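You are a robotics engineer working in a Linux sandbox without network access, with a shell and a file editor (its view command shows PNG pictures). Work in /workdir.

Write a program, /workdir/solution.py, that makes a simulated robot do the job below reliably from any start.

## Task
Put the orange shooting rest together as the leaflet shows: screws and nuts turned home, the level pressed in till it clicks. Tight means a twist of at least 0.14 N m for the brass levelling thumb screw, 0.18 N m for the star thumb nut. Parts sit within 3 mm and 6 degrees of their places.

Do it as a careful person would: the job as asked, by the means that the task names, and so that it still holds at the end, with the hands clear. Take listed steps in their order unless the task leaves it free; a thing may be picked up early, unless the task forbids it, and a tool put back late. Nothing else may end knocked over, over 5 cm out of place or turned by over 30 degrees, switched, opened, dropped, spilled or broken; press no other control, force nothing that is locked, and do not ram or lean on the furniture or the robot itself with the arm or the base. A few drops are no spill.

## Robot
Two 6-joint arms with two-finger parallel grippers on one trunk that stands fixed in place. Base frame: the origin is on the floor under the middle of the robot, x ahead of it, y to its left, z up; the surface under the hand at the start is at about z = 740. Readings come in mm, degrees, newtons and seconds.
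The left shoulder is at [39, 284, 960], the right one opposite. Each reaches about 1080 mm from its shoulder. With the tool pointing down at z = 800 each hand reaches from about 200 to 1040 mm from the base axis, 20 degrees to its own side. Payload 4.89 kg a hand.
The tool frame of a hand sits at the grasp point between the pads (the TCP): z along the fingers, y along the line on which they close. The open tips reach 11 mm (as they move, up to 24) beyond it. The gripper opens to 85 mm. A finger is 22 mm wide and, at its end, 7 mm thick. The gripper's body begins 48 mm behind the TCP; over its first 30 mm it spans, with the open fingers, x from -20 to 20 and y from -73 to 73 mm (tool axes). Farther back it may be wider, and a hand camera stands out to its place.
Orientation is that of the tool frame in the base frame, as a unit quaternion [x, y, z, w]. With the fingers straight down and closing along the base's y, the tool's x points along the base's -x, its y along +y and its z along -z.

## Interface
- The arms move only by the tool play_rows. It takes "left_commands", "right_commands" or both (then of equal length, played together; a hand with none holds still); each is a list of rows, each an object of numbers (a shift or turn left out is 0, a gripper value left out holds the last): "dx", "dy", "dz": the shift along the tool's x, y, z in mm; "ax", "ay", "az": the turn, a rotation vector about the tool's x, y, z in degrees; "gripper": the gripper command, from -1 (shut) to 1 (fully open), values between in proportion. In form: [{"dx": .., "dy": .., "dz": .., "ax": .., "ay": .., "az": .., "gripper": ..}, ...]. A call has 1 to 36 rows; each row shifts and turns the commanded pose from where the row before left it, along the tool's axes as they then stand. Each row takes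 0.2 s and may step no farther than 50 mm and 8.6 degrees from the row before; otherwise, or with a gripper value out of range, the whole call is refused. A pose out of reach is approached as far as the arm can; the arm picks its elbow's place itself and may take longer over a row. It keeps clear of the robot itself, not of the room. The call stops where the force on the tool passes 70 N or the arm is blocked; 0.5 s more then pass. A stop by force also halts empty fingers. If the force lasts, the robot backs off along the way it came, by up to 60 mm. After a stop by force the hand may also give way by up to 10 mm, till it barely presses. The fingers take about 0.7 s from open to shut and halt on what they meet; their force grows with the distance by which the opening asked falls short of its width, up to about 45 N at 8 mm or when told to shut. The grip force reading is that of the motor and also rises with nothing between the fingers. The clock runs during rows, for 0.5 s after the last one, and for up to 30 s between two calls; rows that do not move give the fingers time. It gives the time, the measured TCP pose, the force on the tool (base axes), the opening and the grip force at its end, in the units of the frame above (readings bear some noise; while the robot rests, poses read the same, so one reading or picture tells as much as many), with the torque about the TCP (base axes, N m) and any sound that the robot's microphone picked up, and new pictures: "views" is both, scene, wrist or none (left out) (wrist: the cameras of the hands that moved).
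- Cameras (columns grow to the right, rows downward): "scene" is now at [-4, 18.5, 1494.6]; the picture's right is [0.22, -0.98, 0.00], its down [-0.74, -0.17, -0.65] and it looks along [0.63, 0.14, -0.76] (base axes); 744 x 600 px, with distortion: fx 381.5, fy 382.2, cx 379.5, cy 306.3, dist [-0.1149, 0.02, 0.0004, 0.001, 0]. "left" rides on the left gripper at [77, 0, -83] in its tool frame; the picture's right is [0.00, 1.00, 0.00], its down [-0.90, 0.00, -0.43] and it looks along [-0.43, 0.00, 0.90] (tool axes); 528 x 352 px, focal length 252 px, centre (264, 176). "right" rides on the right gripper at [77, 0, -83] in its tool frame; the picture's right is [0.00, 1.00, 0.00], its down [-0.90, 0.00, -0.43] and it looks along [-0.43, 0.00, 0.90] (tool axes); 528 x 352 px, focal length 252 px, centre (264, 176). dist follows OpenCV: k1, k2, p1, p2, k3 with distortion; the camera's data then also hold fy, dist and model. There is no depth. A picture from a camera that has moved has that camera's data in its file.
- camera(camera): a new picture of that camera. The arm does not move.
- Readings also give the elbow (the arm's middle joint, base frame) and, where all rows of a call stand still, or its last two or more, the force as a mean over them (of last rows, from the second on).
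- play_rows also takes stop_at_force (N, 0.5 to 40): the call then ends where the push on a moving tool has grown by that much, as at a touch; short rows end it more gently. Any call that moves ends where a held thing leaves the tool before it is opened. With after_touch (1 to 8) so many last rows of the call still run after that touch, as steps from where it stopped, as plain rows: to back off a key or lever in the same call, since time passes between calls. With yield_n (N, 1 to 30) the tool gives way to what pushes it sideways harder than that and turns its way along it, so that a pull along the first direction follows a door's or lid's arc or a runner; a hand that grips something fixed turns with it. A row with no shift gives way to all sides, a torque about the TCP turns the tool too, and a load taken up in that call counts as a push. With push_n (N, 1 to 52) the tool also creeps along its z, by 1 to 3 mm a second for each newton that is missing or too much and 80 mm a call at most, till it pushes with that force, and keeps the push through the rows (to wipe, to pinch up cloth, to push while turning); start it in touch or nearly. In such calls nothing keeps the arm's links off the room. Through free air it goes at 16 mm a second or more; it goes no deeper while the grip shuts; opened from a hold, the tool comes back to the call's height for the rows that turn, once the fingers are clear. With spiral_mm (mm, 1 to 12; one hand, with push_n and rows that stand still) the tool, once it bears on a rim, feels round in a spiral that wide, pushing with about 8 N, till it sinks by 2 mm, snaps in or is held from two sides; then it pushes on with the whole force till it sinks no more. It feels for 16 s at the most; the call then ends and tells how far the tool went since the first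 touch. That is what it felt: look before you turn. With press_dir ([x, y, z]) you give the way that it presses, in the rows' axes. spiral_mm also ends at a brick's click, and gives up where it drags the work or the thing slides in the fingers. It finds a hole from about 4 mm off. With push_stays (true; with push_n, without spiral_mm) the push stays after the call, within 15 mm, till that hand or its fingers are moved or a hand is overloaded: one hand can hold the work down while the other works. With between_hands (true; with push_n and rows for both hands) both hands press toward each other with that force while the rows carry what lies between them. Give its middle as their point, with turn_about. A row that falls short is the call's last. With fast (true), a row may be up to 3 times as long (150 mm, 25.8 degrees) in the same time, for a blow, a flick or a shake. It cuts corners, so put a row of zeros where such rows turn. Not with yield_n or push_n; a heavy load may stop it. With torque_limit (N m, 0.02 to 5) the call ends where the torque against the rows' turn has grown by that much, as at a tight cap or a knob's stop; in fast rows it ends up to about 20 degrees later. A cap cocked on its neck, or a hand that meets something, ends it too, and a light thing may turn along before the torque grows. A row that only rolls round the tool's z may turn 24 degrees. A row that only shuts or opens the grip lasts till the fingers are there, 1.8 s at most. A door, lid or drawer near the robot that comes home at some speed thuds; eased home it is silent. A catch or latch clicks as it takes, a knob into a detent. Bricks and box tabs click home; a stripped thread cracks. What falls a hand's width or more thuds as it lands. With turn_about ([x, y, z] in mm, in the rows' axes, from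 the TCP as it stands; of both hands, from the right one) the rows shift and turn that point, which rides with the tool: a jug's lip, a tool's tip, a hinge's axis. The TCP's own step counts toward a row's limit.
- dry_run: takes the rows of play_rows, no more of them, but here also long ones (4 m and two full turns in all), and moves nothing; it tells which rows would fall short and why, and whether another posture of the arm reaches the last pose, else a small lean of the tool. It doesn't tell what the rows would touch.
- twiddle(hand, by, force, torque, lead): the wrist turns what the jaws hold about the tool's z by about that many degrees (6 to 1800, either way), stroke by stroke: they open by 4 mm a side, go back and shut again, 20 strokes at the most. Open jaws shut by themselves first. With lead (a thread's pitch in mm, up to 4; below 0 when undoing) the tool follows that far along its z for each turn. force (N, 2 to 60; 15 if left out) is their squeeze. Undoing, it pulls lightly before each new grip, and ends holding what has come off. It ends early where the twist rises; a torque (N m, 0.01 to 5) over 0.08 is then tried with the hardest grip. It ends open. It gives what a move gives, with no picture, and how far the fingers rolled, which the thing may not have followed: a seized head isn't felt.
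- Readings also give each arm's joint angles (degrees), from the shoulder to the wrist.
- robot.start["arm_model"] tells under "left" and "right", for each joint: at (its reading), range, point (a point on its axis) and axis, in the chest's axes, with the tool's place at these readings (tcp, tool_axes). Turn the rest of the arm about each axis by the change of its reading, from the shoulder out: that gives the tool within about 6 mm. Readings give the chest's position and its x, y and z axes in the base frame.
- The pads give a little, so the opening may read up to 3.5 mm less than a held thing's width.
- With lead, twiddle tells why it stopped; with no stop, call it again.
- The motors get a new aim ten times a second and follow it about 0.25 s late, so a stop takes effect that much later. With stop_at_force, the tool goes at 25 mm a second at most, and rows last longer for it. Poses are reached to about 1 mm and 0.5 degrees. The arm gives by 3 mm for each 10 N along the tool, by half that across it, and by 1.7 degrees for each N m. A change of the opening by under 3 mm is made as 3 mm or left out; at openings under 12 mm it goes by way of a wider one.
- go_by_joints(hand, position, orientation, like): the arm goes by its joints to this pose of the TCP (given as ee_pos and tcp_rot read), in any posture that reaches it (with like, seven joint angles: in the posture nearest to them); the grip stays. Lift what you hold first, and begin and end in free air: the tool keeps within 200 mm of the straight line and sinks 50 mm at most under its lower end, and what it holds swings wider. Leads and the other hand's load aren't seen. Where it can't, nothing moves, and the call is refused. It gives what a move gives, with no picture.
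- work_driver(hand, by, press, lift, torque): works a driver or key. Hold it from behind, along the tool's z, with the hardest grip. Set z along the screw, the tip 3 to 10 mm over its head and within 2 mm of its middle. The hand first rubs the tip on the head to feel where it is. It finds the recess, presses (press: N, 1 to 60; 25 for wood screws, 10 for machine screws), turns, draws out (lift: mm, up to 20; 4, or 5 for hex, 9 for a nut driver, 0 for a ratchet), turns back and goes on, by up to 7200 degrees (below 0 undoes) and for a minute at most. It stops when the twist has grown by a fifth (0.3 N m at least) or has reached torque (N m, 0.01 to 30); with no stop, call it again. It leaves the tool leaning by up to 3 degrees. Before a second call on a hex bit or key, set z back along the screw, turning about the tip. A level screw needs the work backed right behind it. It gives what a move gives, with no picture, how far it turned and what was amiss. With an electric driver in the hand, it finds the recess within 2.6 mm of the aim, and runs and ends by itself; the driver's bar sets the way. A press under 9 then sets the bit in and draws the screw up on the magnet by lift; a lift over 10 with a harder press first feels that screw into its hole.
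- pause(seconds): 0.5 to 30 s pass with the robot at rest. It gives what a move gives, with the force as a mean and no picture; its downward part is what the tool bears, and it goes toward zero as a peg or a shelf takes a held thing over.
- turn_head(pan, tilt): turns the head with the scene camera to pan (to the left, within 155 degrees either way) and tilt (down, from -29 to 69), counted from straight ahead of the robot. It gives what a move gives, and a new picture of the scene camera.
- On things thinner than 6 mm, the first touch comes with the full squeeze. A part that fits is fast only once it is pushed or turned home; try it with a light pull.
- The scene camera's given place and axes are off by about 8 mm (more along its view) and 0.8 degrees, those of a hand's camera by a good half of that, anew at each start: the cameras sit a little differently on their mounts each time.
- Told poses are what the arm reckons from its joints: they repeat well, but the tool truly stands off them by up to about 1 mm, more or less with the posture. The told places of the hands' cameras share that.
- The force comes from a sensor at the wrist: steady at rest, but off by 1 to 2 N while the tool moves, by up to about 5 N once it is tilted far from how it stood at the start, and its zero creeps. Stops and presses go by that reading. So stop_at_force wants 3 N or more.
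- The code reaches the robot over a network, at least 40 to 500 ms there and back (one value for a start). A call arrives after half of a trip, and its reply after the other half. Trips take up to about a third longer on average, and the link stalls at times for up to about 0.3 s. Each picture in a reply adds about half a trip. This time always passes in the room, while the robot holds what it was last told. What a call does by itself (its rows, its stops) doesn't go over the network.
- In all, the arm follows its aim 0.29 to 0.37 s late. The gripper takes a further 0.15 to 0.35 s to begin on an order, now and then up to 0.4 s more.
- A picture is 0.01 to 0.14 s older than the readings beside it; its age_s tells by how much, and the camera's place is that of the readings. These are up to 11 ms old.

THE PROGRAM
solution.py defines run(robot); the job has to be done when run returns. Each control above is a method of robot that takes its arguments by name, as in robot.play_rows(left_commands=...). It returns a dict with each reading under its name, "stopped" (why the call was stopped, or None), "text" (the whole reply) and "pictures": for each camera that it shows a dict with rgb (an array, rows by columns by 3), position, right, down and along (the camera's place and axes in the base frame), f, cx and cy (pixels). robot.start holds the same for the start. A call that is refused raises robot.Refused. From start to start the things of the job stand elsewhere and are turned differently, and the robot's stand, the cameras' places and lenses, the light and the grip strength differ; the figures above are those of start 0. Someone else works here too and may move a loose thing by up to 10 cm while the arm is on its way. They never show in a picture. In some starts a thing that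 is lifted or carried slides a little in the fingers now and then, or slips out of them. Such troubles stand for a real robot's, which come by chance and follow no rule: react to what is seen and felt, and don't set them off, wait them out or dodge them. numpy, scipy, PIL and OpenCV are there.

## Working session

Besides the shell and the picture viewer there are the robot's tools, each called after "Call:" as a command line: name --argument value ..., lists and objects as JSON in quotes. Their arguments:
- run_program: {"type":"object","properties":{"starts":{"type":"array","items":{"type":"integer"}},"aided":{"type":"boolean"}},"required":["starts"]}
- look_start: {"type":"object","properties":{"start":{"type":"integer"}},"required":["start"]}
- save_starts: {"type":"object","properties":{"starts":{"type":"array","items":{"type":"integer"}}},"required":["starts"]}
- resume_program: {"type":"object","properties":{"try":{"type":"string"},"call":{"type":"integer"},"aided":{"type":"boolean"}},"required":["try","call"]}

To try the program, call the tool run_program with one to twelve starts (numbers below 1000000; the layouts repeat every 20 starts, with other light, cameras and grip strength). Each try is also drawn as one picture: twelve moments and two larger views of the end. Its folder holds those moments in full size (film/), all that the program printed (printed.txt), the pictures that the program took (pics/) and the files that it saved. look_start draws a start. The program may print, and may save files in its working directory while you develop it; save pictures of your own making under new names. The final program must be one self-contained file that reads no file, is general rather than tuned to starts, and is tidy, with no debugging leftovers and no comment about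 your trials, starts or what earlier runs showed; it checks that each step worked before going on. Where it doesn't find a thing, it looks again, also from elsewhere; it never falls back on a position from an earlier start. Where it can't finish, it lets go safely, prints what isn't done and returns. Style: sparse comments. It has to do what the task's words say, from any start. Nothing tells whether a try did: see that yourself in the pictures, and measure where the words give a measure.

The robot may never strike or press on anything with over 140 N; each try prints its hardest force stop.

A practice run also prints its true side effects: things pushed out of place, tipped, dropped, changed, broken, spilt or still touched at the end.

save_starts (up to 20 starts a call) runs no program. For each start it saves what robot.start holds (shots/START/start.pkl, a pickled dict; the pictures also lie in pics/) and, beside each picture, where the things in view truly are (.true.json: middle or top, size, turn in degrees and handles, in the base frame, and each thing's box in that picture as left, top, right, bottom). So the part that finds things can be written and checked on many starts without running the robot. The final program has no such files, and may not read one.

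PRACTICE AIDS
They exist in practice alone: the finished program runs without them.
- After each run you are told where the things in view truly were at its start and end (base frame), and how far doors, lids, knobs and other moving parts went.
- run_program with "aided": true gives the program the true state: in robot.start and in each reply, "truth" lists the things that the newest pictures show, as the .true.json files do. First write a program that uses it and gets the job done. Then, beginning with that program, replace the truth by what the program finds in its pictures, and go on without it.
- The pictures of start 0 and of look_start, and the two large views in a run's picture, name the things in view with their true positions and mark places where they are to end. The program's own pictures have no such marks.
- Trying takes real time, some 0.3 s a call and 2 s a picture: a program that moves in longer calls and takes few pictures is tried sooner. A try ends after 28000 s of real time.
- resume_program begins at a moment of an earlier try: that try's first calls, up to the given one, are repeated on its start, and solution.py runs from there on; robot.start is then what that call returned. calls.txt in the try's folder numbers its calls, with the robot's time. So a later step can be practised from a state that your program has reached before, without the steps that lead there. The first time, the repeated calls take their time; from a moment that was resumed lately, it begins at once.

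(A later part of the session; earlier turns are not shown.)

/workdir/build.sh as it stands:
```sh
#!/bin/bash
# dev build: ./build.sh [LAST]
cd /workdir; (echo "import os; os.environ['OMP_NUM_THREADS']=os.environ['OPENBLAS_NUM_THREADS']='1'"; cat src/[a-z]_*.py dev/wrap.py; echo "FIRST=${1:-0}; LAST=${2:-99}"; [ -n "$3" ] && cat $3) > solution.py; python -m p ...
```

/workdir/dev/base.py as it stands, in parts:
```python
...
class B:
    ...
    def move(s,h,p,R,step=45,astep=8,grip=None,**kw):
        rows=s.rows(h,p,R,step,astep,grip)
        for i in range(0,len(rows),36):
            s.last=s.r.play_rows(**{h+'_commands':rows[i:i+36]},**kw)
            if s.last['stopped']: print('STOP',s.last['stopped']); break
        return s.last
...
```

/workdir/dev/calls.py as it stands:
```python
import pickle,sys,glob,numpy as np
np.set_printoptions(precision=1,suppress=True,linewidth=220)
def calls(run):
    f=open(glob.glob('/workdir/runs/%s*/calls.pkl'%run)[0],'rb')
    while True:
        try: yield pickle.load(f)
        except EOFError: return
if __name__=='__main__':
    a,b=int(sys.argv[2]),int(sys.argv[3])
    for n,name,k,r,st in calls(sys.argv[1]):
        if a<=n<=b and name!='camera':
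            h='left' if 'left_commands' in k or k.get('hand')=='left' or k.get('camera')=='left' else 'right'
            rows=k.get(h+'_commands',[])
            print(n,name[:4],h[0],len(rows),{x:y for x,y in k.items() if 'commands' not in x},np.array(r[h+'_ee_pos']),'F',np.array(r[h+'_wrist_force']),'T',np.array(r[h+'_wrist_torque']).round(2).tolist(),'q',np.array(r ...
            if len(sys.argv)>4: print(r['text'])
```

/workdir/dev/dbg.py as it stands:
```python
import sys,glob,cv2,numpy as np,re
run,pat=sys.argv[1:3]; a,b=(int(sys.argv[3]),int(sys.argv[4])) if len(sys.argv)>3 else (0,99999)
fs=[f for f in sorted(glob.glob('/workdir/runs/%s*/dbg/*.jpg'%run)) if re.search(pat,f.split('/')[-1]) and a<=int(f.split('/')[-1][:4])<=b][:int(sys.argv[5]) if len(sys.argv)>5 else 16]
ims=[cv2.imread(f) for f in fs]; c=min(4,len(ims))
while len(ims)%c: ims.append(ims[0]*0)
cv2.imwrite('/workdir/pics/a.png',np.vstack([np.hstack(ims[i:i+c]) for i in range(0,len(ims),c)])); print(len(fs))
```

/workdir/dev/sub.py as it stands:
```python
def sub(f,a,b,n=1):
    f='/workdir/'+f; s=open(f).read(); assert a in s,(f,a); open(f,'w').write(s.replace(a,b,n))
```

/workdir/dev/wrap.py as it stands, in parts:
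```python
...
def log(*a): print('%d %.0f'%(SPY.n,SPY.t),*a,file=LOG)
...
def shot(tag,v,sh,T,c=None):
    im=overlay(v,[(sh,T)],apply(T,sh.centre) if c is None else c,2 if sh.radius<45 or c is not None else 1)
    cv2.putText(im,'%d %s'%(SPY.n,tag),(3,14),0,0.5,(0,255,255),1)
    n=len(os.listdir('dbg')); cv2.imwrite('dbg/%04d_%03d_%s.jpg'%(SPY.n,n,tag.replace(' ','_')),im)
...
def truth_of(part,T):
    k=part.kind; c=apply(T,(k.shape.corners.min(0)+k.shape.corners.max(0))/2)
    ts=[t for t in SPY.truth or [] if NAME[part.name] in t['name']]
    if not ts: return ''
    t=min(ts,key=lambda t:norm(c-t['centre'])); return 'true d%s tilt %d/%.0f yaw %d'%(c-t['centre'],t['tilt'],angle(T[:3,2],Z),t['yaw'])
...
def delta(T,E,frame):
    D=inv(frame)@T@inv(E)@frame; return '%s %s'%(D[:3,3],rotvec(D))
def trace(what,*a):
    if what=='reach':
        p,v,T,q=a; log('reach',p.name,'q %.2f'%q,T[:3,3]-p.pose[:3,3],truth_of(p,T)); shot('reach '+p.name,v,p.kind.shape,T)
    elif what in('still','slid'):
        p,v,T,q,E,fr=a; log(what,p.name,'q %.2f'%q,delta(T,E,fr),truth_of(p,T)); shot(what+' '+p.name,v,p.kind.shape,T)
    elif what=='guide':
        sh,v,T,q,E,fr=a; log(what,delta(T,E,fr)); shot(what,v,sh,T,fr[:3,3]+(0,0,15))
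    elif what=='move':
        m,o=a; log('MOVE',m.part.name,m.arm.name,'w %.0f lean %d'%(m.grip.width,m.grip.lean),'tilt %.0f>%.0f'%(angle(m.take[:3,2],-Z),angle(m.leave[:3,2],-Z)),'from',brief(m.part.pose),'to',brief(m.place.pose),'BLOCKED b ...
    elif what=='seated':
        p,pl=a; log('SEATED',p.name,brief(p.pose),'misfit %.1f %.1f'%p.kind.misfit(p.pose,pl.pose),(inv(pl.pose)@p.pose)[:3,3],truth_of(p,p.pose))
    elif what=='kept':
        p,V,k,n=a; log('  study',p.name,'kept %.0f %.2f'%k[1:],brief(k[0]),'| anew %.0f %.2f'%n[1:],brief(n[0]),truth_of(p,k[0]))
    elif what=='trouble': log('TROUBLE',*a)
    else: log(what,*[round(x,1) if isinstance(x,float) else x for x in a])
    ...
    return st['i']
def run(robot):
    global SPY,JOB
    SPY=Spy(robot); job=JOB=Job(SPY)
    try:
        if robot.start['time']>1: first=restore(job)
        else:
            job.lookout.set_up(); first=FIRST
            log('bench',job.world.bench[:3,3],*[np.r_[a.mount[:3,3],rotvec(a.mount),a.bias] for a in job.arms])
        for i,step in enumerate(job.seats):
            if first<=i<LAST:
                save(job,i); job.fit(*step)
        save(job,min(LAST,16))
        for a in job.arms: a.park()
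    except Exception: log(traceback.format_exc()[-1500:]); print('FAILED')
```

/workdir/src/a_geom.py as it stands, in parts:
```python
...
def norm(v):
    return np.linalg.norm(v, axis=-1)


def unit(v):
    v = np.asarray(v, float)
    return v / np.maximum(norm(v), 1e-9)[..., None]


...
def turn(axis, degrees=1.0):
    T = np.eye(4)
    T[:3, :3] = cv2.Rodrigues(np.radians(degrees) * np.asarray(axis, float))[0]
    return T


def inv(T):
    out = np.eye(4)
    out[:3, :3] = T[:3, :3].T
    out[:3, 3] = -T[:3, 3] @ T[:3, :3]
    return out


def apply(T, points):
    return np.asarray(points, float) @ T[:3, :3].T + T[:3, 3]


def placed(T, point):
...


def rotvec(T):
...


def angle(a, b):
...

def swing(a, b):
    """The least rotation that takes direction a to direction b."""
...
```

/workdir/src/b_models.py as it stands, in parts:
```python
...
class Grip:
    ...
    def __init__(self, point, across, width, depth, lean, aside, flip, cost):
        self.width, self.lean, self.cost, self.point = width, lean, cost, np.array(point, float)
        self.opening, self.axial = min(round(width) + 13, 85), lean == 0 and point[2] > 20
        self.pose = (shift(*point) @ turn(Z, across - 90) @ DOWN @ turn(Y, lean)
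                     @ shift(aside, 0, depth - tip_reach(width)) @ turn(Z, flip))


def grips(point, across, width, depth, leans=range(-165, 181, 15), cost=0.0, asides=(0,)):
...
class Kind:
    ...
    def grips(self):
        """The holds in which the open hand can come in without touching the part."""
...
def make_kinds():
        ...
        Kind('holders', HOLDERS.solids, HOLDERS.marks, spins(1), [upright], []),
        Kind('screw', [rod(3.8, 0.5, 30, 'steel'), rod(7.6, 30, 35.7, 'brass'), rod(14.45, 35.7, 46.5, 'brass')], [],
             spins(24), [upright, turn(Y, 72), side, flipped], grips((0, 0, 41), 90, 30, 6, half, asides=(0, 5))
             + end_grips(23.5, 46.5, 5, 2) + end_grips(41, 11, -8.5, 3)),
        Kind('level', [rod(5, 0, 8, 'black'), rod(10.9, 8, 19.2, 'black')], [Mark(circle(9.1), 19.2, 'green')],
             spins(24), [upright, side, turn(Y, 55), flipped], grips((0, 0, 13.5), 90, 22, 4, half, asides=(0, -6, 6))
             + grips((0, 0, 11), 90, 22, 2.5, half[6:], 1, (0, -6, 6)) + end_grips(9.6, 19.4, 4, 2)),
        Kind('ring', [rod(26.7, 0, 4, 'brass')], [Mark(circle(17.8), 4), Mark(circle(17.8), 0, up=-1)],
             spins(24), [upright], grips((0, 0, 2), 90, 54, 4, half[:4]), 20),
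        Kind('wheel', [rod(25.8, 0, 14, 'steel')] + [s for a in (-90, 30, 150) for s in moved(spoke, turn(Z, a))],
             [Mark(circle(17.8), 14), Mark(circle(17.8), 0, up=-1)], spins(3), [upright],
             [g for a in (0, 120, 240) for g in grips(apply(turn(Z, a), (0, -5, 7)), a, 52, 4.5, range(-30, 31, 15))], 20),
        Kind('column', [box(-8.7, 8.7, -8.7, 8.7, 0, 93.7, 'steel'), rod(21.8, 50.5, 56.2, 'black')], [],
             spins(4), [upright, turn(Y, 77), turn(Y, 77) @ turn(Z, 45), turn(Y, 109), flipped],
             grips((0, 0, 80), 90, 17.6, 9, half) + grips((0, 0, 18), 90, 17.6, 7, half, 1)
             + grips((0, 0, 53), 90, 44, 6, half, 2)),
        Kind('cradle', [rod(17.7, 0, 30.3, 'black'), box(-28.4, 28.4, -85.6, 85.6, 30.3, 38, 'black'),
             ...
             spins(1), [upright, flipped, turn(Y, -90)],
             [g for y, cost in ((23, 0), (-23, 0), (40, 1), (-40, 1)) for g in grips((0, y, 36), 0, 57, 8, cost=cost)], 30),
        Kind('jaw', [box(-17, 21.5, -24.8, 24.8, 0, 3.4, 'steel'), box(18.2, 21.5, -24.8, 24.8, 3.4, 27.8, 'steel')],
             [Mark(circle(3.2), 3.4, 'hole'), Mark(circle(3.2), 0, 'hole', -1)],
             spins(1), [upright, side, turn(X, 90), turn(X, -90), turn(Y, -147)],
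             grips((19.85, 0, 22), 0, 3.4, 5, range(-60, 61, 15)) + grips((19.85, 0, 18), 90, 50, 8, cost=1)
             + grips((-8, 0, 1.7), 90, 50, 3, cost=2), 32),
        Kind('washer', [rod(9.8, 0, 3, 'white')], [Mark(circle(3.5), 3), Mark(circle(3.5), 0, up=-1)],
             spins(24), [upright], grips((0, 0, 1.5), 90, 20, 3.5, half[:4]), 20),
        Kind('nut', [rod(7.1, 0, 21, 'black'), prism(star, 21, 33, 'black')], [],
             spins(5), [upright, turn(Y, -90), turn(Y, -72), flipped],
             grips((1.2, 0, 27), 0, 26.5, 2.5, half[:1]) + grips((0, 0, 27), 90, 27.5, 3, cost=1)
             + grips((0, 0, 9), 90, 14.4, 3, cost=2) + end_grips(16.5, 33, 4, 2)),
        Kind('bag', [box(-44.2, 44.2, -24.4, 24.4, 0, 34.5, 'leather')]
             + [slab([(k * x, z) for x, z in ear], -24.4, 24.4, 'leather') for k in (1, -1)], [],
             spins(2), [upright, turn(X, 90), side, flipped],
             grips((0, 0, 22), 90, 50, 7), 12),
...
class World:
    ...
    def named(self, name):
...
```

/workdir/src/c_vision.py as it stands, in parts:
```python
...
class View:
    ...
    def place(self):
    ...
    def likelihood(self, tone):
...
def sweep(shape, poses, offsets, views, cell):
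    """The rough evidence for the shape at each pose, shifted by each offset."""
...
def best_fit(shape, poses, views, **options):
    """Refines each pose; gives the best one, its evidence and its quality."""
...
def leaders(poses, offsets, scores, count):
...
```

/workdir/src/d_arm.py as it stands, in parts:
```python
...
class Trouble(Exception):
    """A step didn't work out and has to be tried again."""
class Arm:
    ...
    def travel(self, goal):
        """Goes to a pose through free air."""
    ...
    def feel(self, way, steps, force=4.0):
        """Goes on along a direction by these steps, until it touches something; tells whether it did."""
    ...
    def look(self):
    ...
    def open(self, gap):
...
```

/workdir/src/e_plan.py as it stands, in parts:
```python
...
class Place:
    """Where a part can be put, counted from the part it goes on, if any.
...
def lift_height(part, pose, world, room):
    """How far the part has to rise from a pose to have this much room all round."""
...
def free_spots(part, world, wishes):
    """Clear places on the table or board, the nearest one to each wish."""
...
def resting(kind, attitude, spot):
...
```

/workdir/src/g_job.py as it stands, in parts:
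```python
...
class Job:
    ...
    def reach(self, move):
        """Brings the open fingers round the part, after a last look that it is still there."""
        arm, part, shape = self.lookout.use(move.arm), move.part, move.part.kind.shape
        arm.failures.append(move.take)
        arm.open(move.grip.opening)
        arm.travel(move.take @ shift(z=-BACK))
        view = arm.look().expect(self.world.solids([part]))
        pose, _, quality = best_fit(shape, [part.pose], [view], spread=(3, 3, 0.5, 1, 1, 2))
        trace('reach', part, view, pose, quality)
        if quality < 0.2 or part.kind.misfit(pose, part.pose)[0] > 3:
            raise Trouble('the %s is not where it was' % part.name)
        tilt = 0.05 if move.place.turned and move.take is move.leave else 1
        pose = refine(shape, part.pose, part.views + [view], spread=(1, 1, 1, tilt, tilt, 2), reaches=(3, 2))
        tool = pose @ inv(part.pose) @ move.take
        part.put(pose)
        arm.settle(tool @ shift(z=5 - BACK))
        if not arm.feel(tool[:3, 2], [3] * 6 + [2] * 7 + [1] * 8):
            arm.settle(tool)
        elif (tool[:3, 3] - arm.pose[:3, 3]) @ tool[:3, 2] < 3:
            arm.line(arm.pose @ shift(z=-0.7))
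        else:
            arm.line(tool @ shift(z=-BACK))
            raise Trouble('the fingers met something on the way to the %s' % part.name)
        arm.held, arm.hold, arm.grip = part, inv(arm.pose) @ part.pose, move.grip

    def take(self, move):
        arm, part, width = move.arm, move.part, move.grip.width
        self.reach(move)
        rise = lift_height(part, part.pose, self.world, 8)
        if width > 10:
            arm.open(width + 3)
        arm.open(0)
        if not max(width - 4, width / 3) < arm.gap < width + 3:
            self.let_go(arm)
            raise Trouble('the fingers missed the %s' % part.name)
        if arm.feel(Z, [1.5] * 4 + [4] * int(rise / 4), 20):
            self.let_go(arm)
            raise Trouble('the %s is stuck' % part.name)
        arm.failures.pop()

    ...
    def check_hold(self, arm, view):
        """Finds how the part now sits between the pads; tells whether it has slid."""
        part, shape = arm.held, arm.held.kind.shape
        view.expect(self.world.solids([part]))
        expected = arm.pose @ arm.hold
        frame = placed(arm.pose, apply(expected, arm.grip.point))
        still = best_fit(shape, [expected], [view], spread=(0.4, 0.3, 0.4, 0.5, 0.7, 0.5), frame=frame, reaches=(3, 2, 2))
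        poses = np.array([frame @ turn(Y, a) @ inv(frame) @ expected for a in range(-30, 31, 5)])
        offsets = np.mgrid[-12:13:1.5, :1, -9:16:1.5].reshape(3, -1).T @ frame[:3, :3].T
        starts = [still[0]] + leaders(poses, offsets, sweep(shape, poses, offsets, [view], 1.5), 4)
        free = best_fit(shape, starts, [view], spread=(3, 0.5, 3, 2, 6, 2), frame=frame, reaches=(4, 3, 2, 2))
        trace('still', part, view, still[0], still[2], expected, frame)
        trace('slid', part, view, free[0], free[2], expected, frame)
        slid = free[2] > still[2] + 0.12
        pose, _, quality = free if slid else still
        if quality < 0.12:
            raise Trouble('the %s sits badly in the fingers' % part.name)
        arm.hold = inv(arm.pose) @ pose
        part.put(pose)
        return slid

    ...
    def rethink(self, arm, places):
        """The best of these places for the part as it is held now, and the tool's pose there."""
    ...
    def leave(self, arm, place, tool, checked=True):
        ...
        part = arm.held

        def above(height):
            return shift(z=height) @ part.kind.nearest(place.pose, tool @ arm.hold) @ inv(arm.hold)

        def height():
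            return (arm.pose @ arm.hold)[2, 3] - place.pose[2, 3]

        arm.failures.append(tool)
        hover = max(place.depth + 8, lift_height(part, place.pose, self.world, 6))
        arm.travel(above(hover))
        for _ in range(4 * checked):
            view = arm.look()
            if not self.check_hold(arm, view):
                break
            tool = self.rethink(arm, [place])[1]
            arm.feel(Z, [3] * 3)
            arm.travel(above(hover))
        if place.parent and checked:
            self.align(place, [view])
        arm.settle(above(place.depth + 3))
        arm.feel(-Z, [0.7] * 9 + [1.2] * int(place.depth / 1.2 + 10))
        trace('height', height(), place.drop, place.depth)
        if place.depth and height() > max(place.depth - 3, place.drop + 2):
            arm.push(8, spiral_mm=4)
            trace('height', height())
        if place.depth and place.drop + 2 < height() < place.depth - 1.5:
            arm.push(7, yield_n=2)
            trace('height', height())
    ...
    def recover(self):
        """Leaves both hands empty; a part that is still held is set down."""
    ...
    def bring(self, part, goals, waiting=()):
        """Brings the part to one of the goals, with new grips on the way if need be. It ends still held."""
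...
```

```bash
cd /workdir; for s in 1 3; do grep -E "===|TROUBLE|Error" runs/017_start$s/log.txt | cut -c1-150; done
```

```text
46 73 === checkpoint step 4 call 46 pics 22 cpu 18
75 141 === checkpoint step 5 call 75 pics 28 cpu 20
105 192 === checkpoint step 6 call 105 pics 34 cpu 22
134 243 === checkpoint step 7 call 134 pics 40 cpu 24
166 310 === checkpoint step 8 call 166 pics 46 cpu 29
195 369 === checkpoint step 9 call 195 pics 52 cpu 32
229 439 === checkpoint step 10 call 229 pics 60 cpu 38
253 496 TROUBLE the washer sits badly in the fingers
275 536 TROUBLE there is no way to grip the washer
279 540 TROUBLE there is no way to grip the washer
285 548 TROUBLE there is no way to grip the washer
289 552 TROUBLE there is no way to grip the washer
295 560 TROUBLE there is no way to grip the washer
299 564 TROUBLE there is no way to grip the washer
303 569 TROUBLE there is no way to grip the washer
307 574 TROUBLE there is no way to grip the washer
311 579 TROUBLE there is no way to grip the washer
46 74 === checkpoint step 4 call 46 pics 22 cpu 19
74 144 === checkpoint step 5 call 74 pics 28 cpu 21
98 187 === checkpoint step 6 call 98 pics 34 cpu 23
128 239 === checkpoint step 7 call 128 pics 40 cpu 25
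161 326 === checkpoint step 8 call 161 pics 46 cpu 30
194 396 === checkpoint step 9 call 194 pics 52 cpu 34
219 448 === checkpoint step 10 call 219 pics 58 cpu 37
246 509 === checkpoint step 11 call 246 pics 64 cpu 39
283 579 TROUBLE there is no way to grip the washer
287 584 TROUBLE there is no way to grip the washer
291 590 TROUBLE there is no way to grip the washer
295 595 TROUBLE there is no way to grip the washer
299 600 TROUBLE there is no way to grip the washer
303 605 TROUBLE there is no way to grip the washer
307 610 TROUBLE there is no way to grip the washer
311 616 TROUBLE there is no way to grip the washer
315 621 TROUBLE there is no way to grip the washer
```

```bash
cd /workdir && cat > dev/lg.sh <<'E'
#!/bin/bash
# lg.sh RUN a b [grep]
awk -v a=$2 -v b=$3 '$1>=a && $1<=b' /workdir/runs/$1*/log.txt | grep -E "${4:-.}" | sed -E "s/'press_dir': \[[^]]*\],? ?//; s/\| anew.*(true)/\1/; s/ +/ /g; s/the (left|right) tool went since the first touch/went/; s/it sank and bears again, or is held from two sides/sank/" | cut -c1-${W:-190}
E
chmod +x dev/lg.sh; dev/lg.sh 017_start1 166 280; echo; dev/lg.sh 017_start3 161 284
```

```text
166 310 study cradle kept 1406 0.42 [ 1.2 0.5 87.4] tilt 1 yaw -1 true d[ 0.6 -0.3 -0.5] tilt 0/1 yaw -91
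166 310 guide [-0.1 0.4 -0.4] [-0. 0. 0.1]
166 310 SEATED cradle [ 1.2 0.5 87.4] tilt 1 yaw -1 misfit 0.8 1.0 [ 0.4 0.9 -0.4] true d[ 0.6 -0.3 -0.5] tilt 0/1 yaw -91
166 310 === checkpoint step 8 call 166 pics 46 cpu 29
170 317 study jaw kept 1240 0.76 [-211.6 -18.4 -5.7] tilt 14 yaw -40 true d[-0.6 0.4 -0.5] tilt 14/14 yaw 139
170 317 MOVE jaw left w 50 lean 0 tilt 14>1 from [-211.6 -18.4 -5.7] tilt 14 yaw -40 to [ 1.9 68.3 125.6] tilt 1 yaw -91 
174 331 reach jaw q 0.84 [ 0. -0.3 -0.4] true d[-0.5 -0. -0.9] tilt 14/14 yaw 139
181 343 . play l 1 [423.1 -17.3 775.8] F [ 0.1 0.3 -0.5] gap 50.2 
184 351 still jaw q 0.81 [-0.3 -0.4 0.1] [ 0.1 -0.9 -0.1] true d[-0.3 -0.8 0. ] tilt 2/1 yaw 89
184 351 slid jaw q 0.81 [-0.3 -0.5 0. ] [-0.2 -1.3 -0.2] true d[-0.4 -0.8 -0. ] tilt 2/1 yaw 89
184 351 guide [-0.8 0.2 0.8] [-0. -0. -0.2]
184 351 guide [0.2 0.1 0.4] [-0. 0.2 -0.3]
188 360 . play l 35 {'stop_at_force': 4.0} [626.1 69. 907.8] F [ 0.3 -0.4 0.8] gap 50.2 STOP28 touch
188 360 height -2.2 0 20
195 369 study jaw kept 1164 0.80 [ 1.9 69.1 124.9] tilt 1 yaw -92 true d[-0.8 -0.1 0.6] tilt 2/1 yaw 88
195 369 guide [ 0.3 0.6 -0. ] [-0.2 0. 0.1]
195 369 guide [ 0. 0. -0.2] [-0.8 1.3 -0.2]
195 369 SEATED jaw [ 1.9 69.1 124.9] tilt 1 yaw -92 misfit 1.6 1.1 [ 0.2 0.3 -1.6] true d[-0.8 -0.1 0.6] tilt 2/1 yaw 88
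195 369 === checkpoint step 9 call 195 pics 52 cpu 32
200 382 study jaw kept 333 0.30 [-168.8 -278.1 0.4] tilt 1 yaw -164 true d[-0.9 0.2 -0. ] tilt 0/1 yaw 15
202 386 study jaw kept 790 0.44 [-168.5 -278.3 0.1] tilt 1 yaw -164 true d[-0.7 0. -0.3] tilt 0/1 yaw 15
202 386 MOVE jaw right w 50 lean -15 tilt 14>14 from [-168.5 -278.3 0.1] tilt 1 yaw -164 to [ -2.1 -66.7 128.5] tilt 1 yaw 88 
205 393 reach jaw q 0.38 [-0.5 0.2 -0.2] true d[-1.1 -0.1 -0.5] tilt 0/1 yaw 15
212 406 . play r 1 [ 439.6 -263.2 782.1] F [0.2 0. 0. ] gap 50.2 
216 418 still jaw q 0.50 [-0. -0.2 -0.8] [-0.2 -0. -0.3] true d[-0. -0.4 0.9] tilt 0/1 yaw -91
216 418 slid jaw q 0.54 [ 0.6 -0.8 -1.5] [-1.2 0.2 -1.2] true d[-0.3 0.1 1.7] tilt 0/1 yaw -91
216 418 guide [ 0.2 -0.3 0.1] [-0.1 -0. 0.3]
216 418 guide [ 0.1 -0. 0.3] [-0. 0.3 0.1]
220 427 . play r 35 {'stop_at_force': 4.0} [623.4 -30. 908.1] F [0.1 0.1 1.3] gap 50.2 STOP26 touch
220 427 height -1.8 0 20
227 435 study jaw kept 310 0.31 [ -2.3 -67.4 127.1] tilt 1 yaw 88 true d[-0.8 -0.1 0.7] tilt 0/1 yaw -91
229 439 study jaw kept 635 0.41 [ -2.2 -67.6 126.7] tilt 1 yaw 88 true d[-0.8 -0.3 0.3] tilt 0/1 yaw -91
229 439 guide [ 0.2 -0.4 -1. ] [ 0.1 0. -0.2]
229 439 guide [ 0. 0. -1.2] [ 0.6 -1.2 0.1]
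229 439 SEATED jaw [ -2.2 -67.6 126.7] tilt 1 yaw 88 misfit 0.6 1.3 [-0.3 0.6 0. ] true d[-0.8 -0.3 0.3] tilt 0/1 yaw -91
229 439 === checkpoint step 10 call 229 pics 60 cpu 38
233 447 study washer kept 195 0.64 [ -79.9 -385.2 12.7] tilt 1 yaw 0 true d[-0.7 -0.3 0.9] tilt 0/1 yaw -90
233 447 MOVE washer right w 20 lean 0 tilt 1>0 from [ -79.9 -385.2 12.7] tilt 1 yaw 0 to [ 1.5 68.6 129.5] tilt 0 yaw -91 
236 451 reach washer q 0.76 [ 0.3 -0.1 0. ] true d[-0.4 -0.4 0.9] tilt 0/1 yaw -90
241 460 . play r 1 [ 544. -365.1 786.7] F [-0.8 0. -0.1] gap 19.4 
245 472 still washer q -0.01 [-0. 0. 0.1] [-0.1 0.3 0. ] true d[ 0.7 -0.7 0.1] tilt 1/1 yaw 27
245 472 slid washer q 0.19 [-1.9 0.8 2.3] [ 0.2 3. -0. ] true d[-0. 1.3 -2.1] tilt 1/3 yaw 27
249 484 still washer q 0.15 [-0.2 -0.3 -0.2] [-0. -0.1 0. ] true d[ 0.9 -1.4 -1.4] tilt 2/1 yaw -138
249 484 slid washer q 0.47 [-8.4 -1. 10.7] [ 1.4 -25.4 1.3] true d[ 2.4 -10. -11.9] tilt 2/26 yaw -138
253 496 still washer q -0.02 [0.4 0.2 0.3] [-0. -0. -0.] true d[ 0.4 3.3 -15.8] tilt 23/0 yaw 26
253 496 slid washer q 0.02 [-1.1 0.8 2.3] [-0.1 -3. 0.1] true d[ -0.3 3.9 -18.2] tilt 23/3 yaw 26
253 496 TROUBLE the washer sits badly in the fingers
258 513 . play r 23 {'stop_at_force': 4.0} [ 493.3 -366.2 794.7] F [ 1. -1.5 -0.5] gap 18.6 STOP19 touch
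258 513 height -5.7 0.0 5
265 523 study washer kept 152 0.60 [-134.8 -385.2 12.5] tilt 0 yaw 0 true d[-0.6 -0.4 0.7] tilt 0/0 yaw -89
275 536 study washer kept 133 0.45 [-165.4 -378.1 -0.1] tilt 2 yaw 0 true d[-0.2 -0.3 0.2] tilt 180/2 yaw -133
275 536 TROUBLE there is no way to grip the washer
279 540 study washer kept 129 0.44 [-165.1 -378.5 0.4] tilt 2 yaw -0 true d[ 0.1 -0.6 0.6] tilt 180/2 yaw -133
279 540 TROUBLE there is no way to grip the washer

161 326 study cradle kept 2263 0.58 [-0.3 -0.2 88.2] tilt 0 yaw 1 true d[1. 0.1 1.2] tilt 0/0 yaw -89
161 326 guide [-0.1 -0.5 0.2] [ 0. 0. -0.1]
161 326 SEATED cradle [-0.3 -0.2 88.2] tilt 0 yaw 1 misfit 0.8 1.3 [-0.9 -0.2 -0.1] true d[1. 0.1 1.2] tilt 0/0 yaw -89
161 326 === checkpoint step 8 call 161 pics 46 cpu 30
167 343 study jaw kept 1234 0.79 [-203.2 -132.3 -5.1] tilt 14 yaw -33 true d[ 1.2 -0.2 1.7] tilt 13/14 yaw 148
167 343 MOVE jaw left w 50 lean 0 tilt 14>0 from [-203.2 -132.3 -5.1] tilt 14 yaw -33 to [ -1.7 67.5 126.6] tilt 0 yaw -89 
171 356 reach jaw q 0.80 [-0. 0.1 -0.2] true d[ 1.5 -0.3 1.5] tilt 13/13 yaw 148
180 370 . play l 1 [480.9 -72.7 782.2] F [-0.6 -0.1 -0.4] gap 50.0 
183 379 still jaw q 0.66 [ 0.6 0.3 -0.2] [-0.4 1.8 -0.2] true d[0.7 0.4 2.1] tilt 2/2 yaw 92
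183 379 slid jaw q 0.68 [0.4 0.6 0.1] [ 0.6 4.6 -0.1] true d[0.9 0.3 2.6] tilt 2/5 yaw 92
183 379 guide [-0.1 -0.2 0.1] [ 0. -0. -0.1]
183 379 guide [ 0.2 -0. 0.2] [ 0.1 -0.3 -0.1]
187 388 . play l 35 {'stop_at_force': 4.0} [673.6 116.8 909.6] F [0.3 0.8 0.7] gap 50.0 STOP27 touch
187 388 height -0.9 0 20
194 396 study jaw kept 1134 0.73 [ -0.9 67.9 125. ] tilt 1 yaw -89 true d[ 1. -0.3 1.8] tilt 2/1 yaw 91
194 396 guide [ 0.4 0.5 -0.1] [-0.1 -0. 0.1]
194 396 guide [ 0.1 0.9 -1. ] [-1.3 0.8 -0.4]
194 396 SEATED jaw [ -0.9 67.9 125. ] tilt 1 yaw -89 misfit 1.2 1.5 [ 0.7 0.1 -0.8] true d[ 1. -0.3 1.8] tilt 2/1 yaw 91
194 396 === checkpoint step 9 call 194 pics 52 cpu 34
199 409 study jaw kept 688 0.59 [ -87.2 -323.9 1. ] tilt 1 yaw 60 true d[ 1. -0.7 1.7] tilt 0/1 yaw -121
199 409 MOVE jaw right w 50 lean 0 tilt 1>1 from [ -87.2 -323.9 1. ] tilt 1 yaw 60 to [ 0.5 -67.3 128.2] tilt 1 yaw 91 
202 414 reach jaw q 0.71 [ 0.9 0.9 -1.2] true d[1.8 0.1 0.5] tilt 0/1 yaw -121
207 424 . play r 1 [ 599.3 -236.3 785. ] F [ 0. -0.2 0.2] gap 50.0 
210 433 still jaw q 0.21 [ 0. -0.7 0.8] [ 0.1 -0.6 0.2] true d[1. 0.3 0.9] tilt 1/1 yaw -90
210 433 slid jaw q 0.22 [-0.4 -0.7 1.6] [0.3 0.9 0.3] true d[1. 0.6 0.6] tilt 1/2 yaw -90
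210 433 guide [-0.5 -0.3 -0.2] [ 0.1 -0. -0. ]
210 433 guide [-0.4 -0.2 0.2] [-0. -0.2 -0.2]
212 439 . play r 35 {'stop_at_force': 4.0} [676.4 22. 915.1] F [-0.2 -0.6 0.8] gap 50.0 STOP24 touch
212 439 height 2.0 0 20
219 448 study jaw kept 733 0.49 [ -0.2 -69. 128. ] tilt 2 yaw 90 true d[ 0.7 -0.3 2.6] tilt 0/2 yaw -90
219 448 guide [ 0. -0.1 0.1] [ 0.1 -0. -0.1]
219 448 guide [-0.2 -0.3 -1. ] [ 0.7 0.1 -0.1]
219 448 SEATED jaw [ -0.4 -68.5 126.9] tilt 1 yaw 90 misfit 0.6 0.9 [-0.3 -0.1 -0.4] true d[ 0.6 -0.1 1.6] tilt 0/1 yaw -90
219 448 === checkpoint step 10 call 219 pics 58 cpu 37
223 456 study washer kept 219 0.69 [ -79.7 -385.4 11.9] tilt 1 yaw 0 true d[ 1.1 -0.3 1.2] tilt 0/1 yaw -90
223 456 MOVE washer right w 20 lean 0 tilt 1>0 from [ -79.7 -385.4 11.9] tilt 1 yaw 0 to [ -1. 67.8 130.4] tilt 0 yaw -90 
226 460 reach washer q 0.72 [-0.2 -0.4 -0. ] true d[ 0.9 -0.7 1.2] tilt 0/1 yaw -90
231 470 . play r 1 [ 596. -315.9 787.5] F [-0.9 0.6 -0.2] gap 20.0 
235 481 still washer q 0.18 [ 0.7 -0.3 0.9] [-0. 0.5 0. ] true d[0.7 0.4 0.6] tilt 2/1 yaw 0
235 481 slid washer q 0.29 [-1.2 -0.5 3.4] [ 0.2 0.8 -0. ] true d[ 0.9 2.2 -1.9] tilt 2/1 yaw 0
235 481 guide [-0.1 0.4 -0.3] [-0. 0. 0.1]
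235 481 guide [ 0.1 -0. 0.3] [0.2 0.3 0. ]
239 490 . play r 32 {'stop_at_force': 4.0} [675. 139.4 906. ] F [-0.6 -0.3 1.6] gap 20.0 STOP24 touch
239 490 height -0.9 5.6 16.6
246 509 study washer kept 139 0.49 [ -0.9 68. 131. ] tilt 0 yaw 0 true d[0.2 1. 2.3] tilt 0/0 yaw 1
246 509 guide [0.4 0.1 0.4] [-0.1 0.1 -0.2]
246 509 guide [-0. 0.2 0.3] [ 0.3 -0.2 0.1]
246 509 SEATED washer [ -0.9 68. 131. ] tilt 0 yaw 0 misfit 0.5 0.7 [ 0.5 -0.2 -0.2] true d[0.2 1. 2.3] tilt 0/0 yaw 1
246 509 === checkpoint step 11 call 246 pics 64 cpu 39
252 522 study washer kept 247 0.74 [-134.9 -385.5 11.7] tilt 2 yaw 0 true d[ 0.9 -0.4 1. ] tilt 0/2 yaw -90
252 522 MOVE washer right w 20 lean 0 tilt 2>0 from [-134.9 -385.5 11.7] tilt 2 yaw 0 to [ -0. -67.5 130.5] tilt 1 yaw 90 
255 527 reach washer q 0.72 [ 0.3 0.2 -0. ] true d[ 1.1 -0.2 1. ] tilt 0/2 yaw -90
263 539 . play r 1 [ 540.9 -315. 786.3] F [-0.2 -0.5 -0.5] gap 20.0 
266 549 still washer q 0.24 [ 0.5 -0.7 0.4] [-0.1 0.2 -0. ] true d[-0.2 0.7 0.1] tilt 2/0 yaw 0
266 549 slid washer q 0.60 [ 0.4 -1.7 1.3] [-0.8 1.7 -0.1] true d[ 0.7 0.8 -0.8] tilt 2/2 yaw 0
270 561 still washer q 0.13 [-0.4 0.3 -0.3] [ 0. 0.2 -0. ] true d[-0.5 -0.2 -0.4] tilt 2/1 yaw -180
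270 561 slid washer q 0.44 [-2.2 1.4 1.3] [-0.7 -1.9 -0.1] true d[ 0.6 -2. -1.9] tilt 2/2 yaw -180
273 564 still washer q 0.45 [0.2 0.4 0.2] [-0. -0.1 0. ] true d[ 1. -2. -2.5] tilt 4/0 yaw 180
273 564 slid washer q 0.47 [-1.1 0.5 1.9] [-0.5 -2.5 0. ] true d[ 1.1 -3.3 -4.2] tilt 4/2 yaw 180
273 564 guide [ 0.1 0.1 -0.2] [-0. -0.1 0.1]
273 564 guide [ 0.1 -0.2 0.1] [-0.6 -0.7 -0.2]
275 568 . play r 32 {'stop_at_force': 4.0} [675.9 3.6 919. ] F [-0.6 -0.3 1.4] gap 20.0 STOP14 touch
275 568 height 11.3 5.6 16.6
276 570 . play r 2 {'push_n': 7, 'yield_n': 2} [676.6 2.9 917.9] F [-1.2 -2.2 6.3] gap 20.0 
276 570 height 10.2
283 579 study washer kept -57 -0.20 [ 1.3 -69. 139.7] tilt 1 yaw 0 true d[ -1.7 -11. 4.1] tilt 135/1 yaw 163
283 579 guide [-0.4 -0.7 0.2] [0.1 0. 0.1]
283 579 guide [ 0.1 0. -0.2] [0.3 0.2 0.1]
283 579 SEATED washer [ 3.5 -56.9 136.9] tilt 46 yaw -93 misfit 12.6 45.8 [11.4 -3.7 6.6] true d[ 0.4 -0. 0.8] tilt 135/46 yaw 163
283 579 TROUBLE there is no way to grip the washer
```

```bash
cd /workdir && python dev/dbg.py 017_start1 'still|slid' 240 260 && cp pics/a.png pics/b.png && python dev/dbg.py 017_start3 'still|slid' 230 280 && python -c "
import cv2,numpy as np
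a=cv2.imread('pics/b.png');b=cv2.imread('pics/a.png');cv2.imwrite('pics/a.png',np.vstack([a,b]))"
```

```text
6
8
```

View /workdir/pics/a.png

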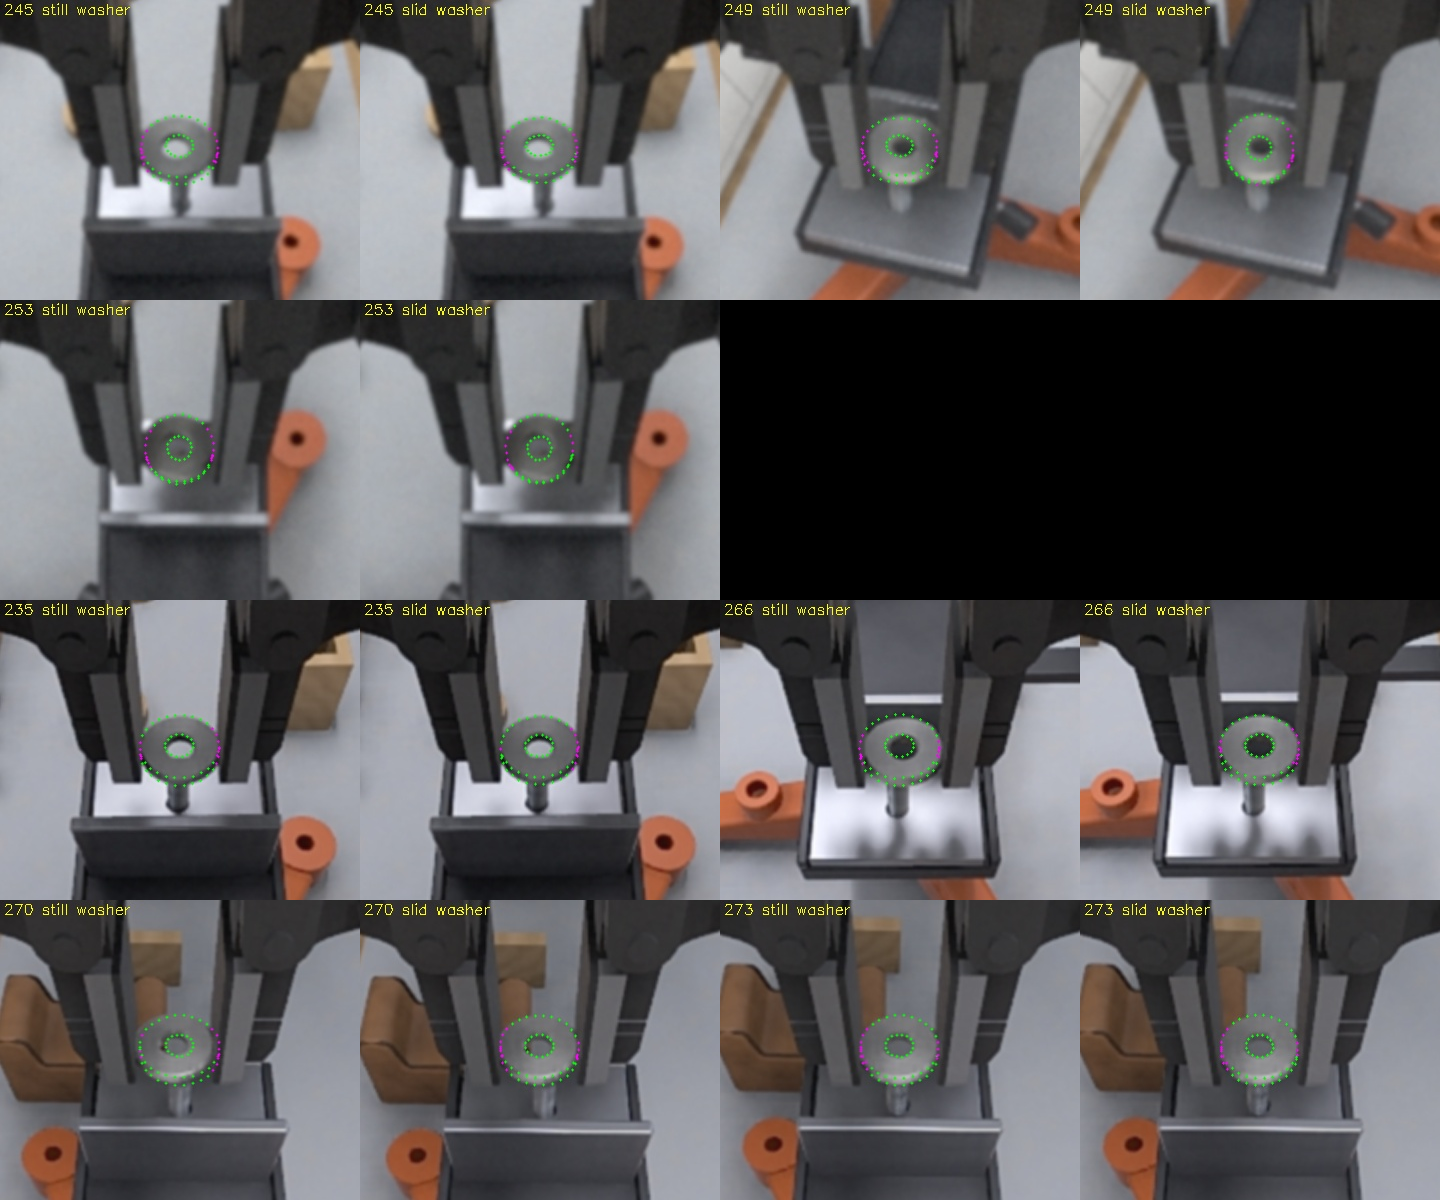

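```bash
cd /workdir && cat > dev/slides.py <<'E'
import sys,numpy as np,glob
from calls import calls
from scipy.spatial.transform import Rotation as R
np.set_printoptions(precision=1,suppress=True)
for run in sys.argv[1:]:
  for d in sorted(glob.glob('/workdir/runs/%s*'%run)):
    cur={}; holds=0
    for n,name,k,r,st in calls(d.split('/')[-1]):
        if 'left_ee_pos' not in r or not r.get('truth'): continue
        for h,(aim,hold) in zip(('left','right'),st):
            if hold is None or r[h+'_grasp_force']<10 and h not in cur: cur.pop(h,None); continue
            if h+'_commands' not in k: continue
            Q=R.from_quat(r[h+'_tcp_rot']).as_matrix(); p=np.array(r[h+'_ee_pos']); c=p+Q@hold[:3,3]
            if h not in cur:
                t=min(r['truth'],key=lambda t:np.linalg.norm(t['centre']-c)); cur[h]=[t['name'],(t['centre']-p)@Q,t['tilt'],t['yaw']]; holds+=1; continue
            nm,L,ti,ya=cur[h]; ts=[t for t in r['truth'] if t['name']==nm]
            if not ts: continue
            t=min(ts,key=lambda t:np.linalg.norm(t['centre']-p-Q@L)); M=(t['centre']-p)@Q
            if np.linalg.norm(M-L)>2.2:
                print(d[-11:],n,nm[-14:],'d tool',M-L,'down',-Q[2].round(2),'tilt',ti,'>',t['tilt'],'gap',r[h+'_finger_gap'],{a:b for a,b in k.items() if 'comm' not in a and a!='press_dir'},(r['stopped'] or '')[-60:-50]); cur[h][1]=M
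            cur[h][2]=t['tilt']
    print(d[-11:],'holds',holds)
E
cd dev; python slides.py 013 014 015 017; python - <<'E'
from calls import calls
for c in calls('017_start3'):
    if c[0]==236: print([t for t in c[3]['truth']][:2])
E
```

```text
/013_start1 340 d spirit level d tool [ 1.8 -1.1 -4. ] down [-0.2 -0.   1. ] tilt 1 > 0 gap 21.7 {'push_n': 35} 
/013_start1 holds 8
/014_start1 335 d spirit level d tool [ 1.6 -0.9 -1.7] down [-0.2 -0.   1. ] tilt 1 > 0 gap 21.7 {'push_n': 35} 
/014_start1 holds 3
/015_start1 385 height wheel d tool [ 48.9  53.3 124. ] down [-0.  0.  1.] tilt 0 > 0 gap 0.0 {} ng left th
/015_start1 439 square column d tool [-0.1  0.5 28.3] down [ 0. -0.  1.] tilt 0 > 0 gap 0.0 {'stop_at_force': 20} ng left th
/015_start1 440 square column d tool [-76.  221.4  50.2] down [0. 0. 1.] tilt 0 > 0 gap 0.0 {} 
/015_start1 525 square column d tool [ 0.4 -0.6 45.2] down [0. 0. 1.] tilt 0 > 0 gap 58.1 {'stop_at_force': 20} 
/015_start1 526 square column d tool [ 0.5 -3.8 -5.4] down [-0. -0.  1.] tilt 0 > 0 gap 58.1 {} 
/015_start1 528 square column d tool [ 0.2  1.1 -7. ] down [-0. -0.  1.] tilt 0 > 0 gap 58.1 {} 
/015_start1 529 square column d tool [ 0.2 -0.  -2.6] down [-0. -0.  1.] tilt 0 > 0 gap 58.1 {'stop_at_force': 4.0} ose now li
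/015_start1 530 square column d tool [ -0.9   3.6 -29.9] down [-0.  0.  1.] tilt 0 > 0 gap 58.1 {'push_n': 8, 'spiral_mm': 4} d from two
/015_start1 holds 7
/017_start1 holds 7
/017_start3 268 e nylon washer d tool [-1.7 -0.1  1.5] down [-0.  0.  1.] tilt 2 > 3 gap 20.0 {} 
/017_start3 holds 8
[{'name': 'brass thrust ring', 'centre': [674.0, 70.0, 810.0], 'size': [54.0, 54.0, 4.0], 'yaw': -106.0, 'tilt': 0, 'foot_top_z': [808.0, 812.0]}, {'name': 'height wheel', 'centre': [676.0, 59.0, 819.0], 'size': [87.0, 101.0, 14.0], 'yaw': -90.0, 'tilt': 0, 'foot_top_z': [812.0, 826.0]}]
```

```bash
cd /workdir/dev && python - <<'E'
from sub import sub
sub('src/g_job.py','''        frame = placed(arm.pose, apply(expected, arm.grip.point))
        still = best_fit(shape, [expected], [view], spread=(0.4, 0.3, 0.4, 0.5, 0.7, 0.5), frame=frame, reaches=(3, 2, 2))
        poses = np.array([frame @ turn(Y, a) @ inv(frame) @ expected for a in range(-30, 31, 5)])
        offsets = np.mgrid[-12:13:1.5, :1, -9:16:1.5].reshape(3, -1).T @ frame[:3, :3].T
        starts = [still[0]] + leaders(poses, offsets, sweep(shape, poses, offsets, [view], 1.5), 4)
        free = best_fit(shape, starts, [view], spread=(3, 0.5, 3, 2, 6, 2), frame=frame, reaches=(4, 3, 2, 2))
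''','''        frame = placed(arm.pose, apply(expected, arm.grip.point))
        # One picture doesn't show shifts along its line of sight, so a slide is taken to go downward if it can.
        sight, fall = [unit(way @ frame[:3, :3] * (1, 0, 1)) for way in (frame[:3, 3] - view.eye, -Z)]
        across = frame @ swing(Z, np.cross(Y, sight))
        frame = frame @ swing(Z, fall) if angle(sight, fall) > 25 else across
        view.likelihoods['white'] = view.likelihood('steel')
        still = best_fit(shape, [expected], [view], spread=(0.1, 0.4, 0.4, 0.5, 0.7, 0.5), frame=across, reaches=(3, 2, 2))
        poses = np.array([frame @ turn(Y, a) @ inv(frame) @ expected for a in range(-30, 31, 5)])
        offsets = np.arange(-12, 18.1, 1.5)[:, None] * frame[:3, 2]
        starts = [still[0]] + leaders(poses, offsets, sweep(shape, poses, offsets, [view], 1.5), 4)
        free = best_fit(shape, starts, [view], spread=(0.2, 0.4, 3, 1, 4, 1), frame=frame, reaches=(4, 3, 2, 2))
''')
sub('src/g_job.py',"""        trace('still', part, view, still[0], still[2], expected, frame)
        trace('slid', part, view, free[0], free[2], expected, frame)
        slid = free[2] > still[2] + 0.12
""","""        trace('hold', part, view, still, free, expected, placed(arm.pose, frame[:3, 3]))
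        slid = free[2] > still[2] + 0.12 + norm(rotvec(inv(expected) @ free[0])) / 200
""")
sub('dev/wrap.py',"""    elif what in('still','slid'):
        p,v,T,q,E,fr=a; log(what,p.name,'q %.2f'%q,delta(T,E,fr),truth_of(p,T)); shot(what+' '+p.name,v,p.kind.shape,T)
""","""    elif what=='hold':
        p,v,s,f,E,fr=a; log('still',p.name,'q %.2f'%s[2],delta(s[0],E,fr),truth_of(p,s[0])); shot('still '+p.name,v,p.kind.shape,s[0])
        if f[2]>s[2]+.05: log('SLID?',p.name,'q %.2f'%f[2],delta(f[0],E,fr),truth_of(p,f[0])); shot('slid '+p.name,v,p.kind.shape,f[0])
""")
sub('src/g_job.py','''        arm.failures.append(tool)
        hover = max(place.depth + 8, lift_height(part, place.pose, self.world, 6))
        arm.travel(above(hover))
        for _ in range(4 * checked):
            view = arm.look()
            if not self.check_hold(arm, view):
                break
            tool = self.rethink(arm, [place])[1]
            arm.feel(Z, [3] * 3)
            arm.travel(above(hover))
''','''        arm.failures.append(tool)
        hover = max(place.depth + 8, lift_height(part, place.pose, self.world, 6))
        arm.travel(above(hover))
        for _ in range(3 * checked):
            view = arm.look()
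            if not self.check_hold(arm, view):
                break
            arm.failures.pop()
            tool = self.rethink(arm, [place])[1]
            arm.failures.append(tool)
            arm.feel(Z, [3] * 3)
            arm.travel(above(hover))
''')
sub('src/b_models.py',"        self.opening, self.axial = min(round(width) + 13, 85), lean == 0 and point[2] > 20\n",
"        self.opening, self.axial = min(round(width) + 13, 85), lean == 0 and point[2] > 20\n        self.flat = lean == 0 and 0 < point[2] - depth < 1\n")
sub('src/b_models.py',"grips((0, 0, 2), 90, 54, 4, half[:4]), 20)","grips((0, 0, 2), 90, 54, 4, half[:4]) + grips((0, 0, 2), 90, 54, 1.1, [0], 5), 20)")
sub('src/b_models.py',"grips((0, 0, 1.5), 90, 20, 3.5, half[:4]), 20)","grips((0, 0, 1.5), 90, 20, 3.5, half[:5], asides=(0, -6, 6))\n             + grips((0, 0, 1.5), 90, 20, 0.6, [0], 5), 40)")
sub('src/g_job.py','''            raise Trouble('the fingers met something on the way to the %s' % part.name)
''','''            raise Trouble('the fingers met something on the way to the %s' % part.name)
        if move.grip.flat:
            arm.open(move.grip.width + 5)
            arm.feel(tool[:3, 2], [0.5] * 7)
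''')
sub('src/g_job.py',"        if width > 10:\n            arm.open(width + 3)","        if width > 10 and not move.grip.flat:\n            arm.open(width + 3)")
sub('dev/wrap.py',"def run(robot):","TEST=None\ndef run(robot):")
sub('dev/wrap.py',"        for i,step in enumerate(job.seats):","        if TEST: TEST(job)\n        for i,step in enumerate(job.seats):")
E
cat > /workdir/dev/x1.py <<'E'
def TEST(job):
    if job.robot.start['left_ee_pos'][0] and abs(job.world.bench[1,3]-20)>25: return
    for name in ('washer','ring'):
        p=job.world.named(name)[0]
        for k in range(3):
            try:
                spot=free_spots(p,job.world,[p.centre])[0]
                job.bring(p,[Place(resting(p.kind,np.eye(4),spot),drop=4)],[None])
            except Trouble as t: log('TROUBLE',t); job.recover()
E
cd /workdir; ./build.sh 4 99 dev/x1.py; (for i in $(seq 1 12); do sleep 40; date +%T; free -m | sed -n 2p; ps aux --sort=-rss | head -8 | awk '{print $3,$6,$11,$12}' | tr '\n' ';'; echo; done > /tmp/mon.txt 2>&1 &)
```

```text
built
```

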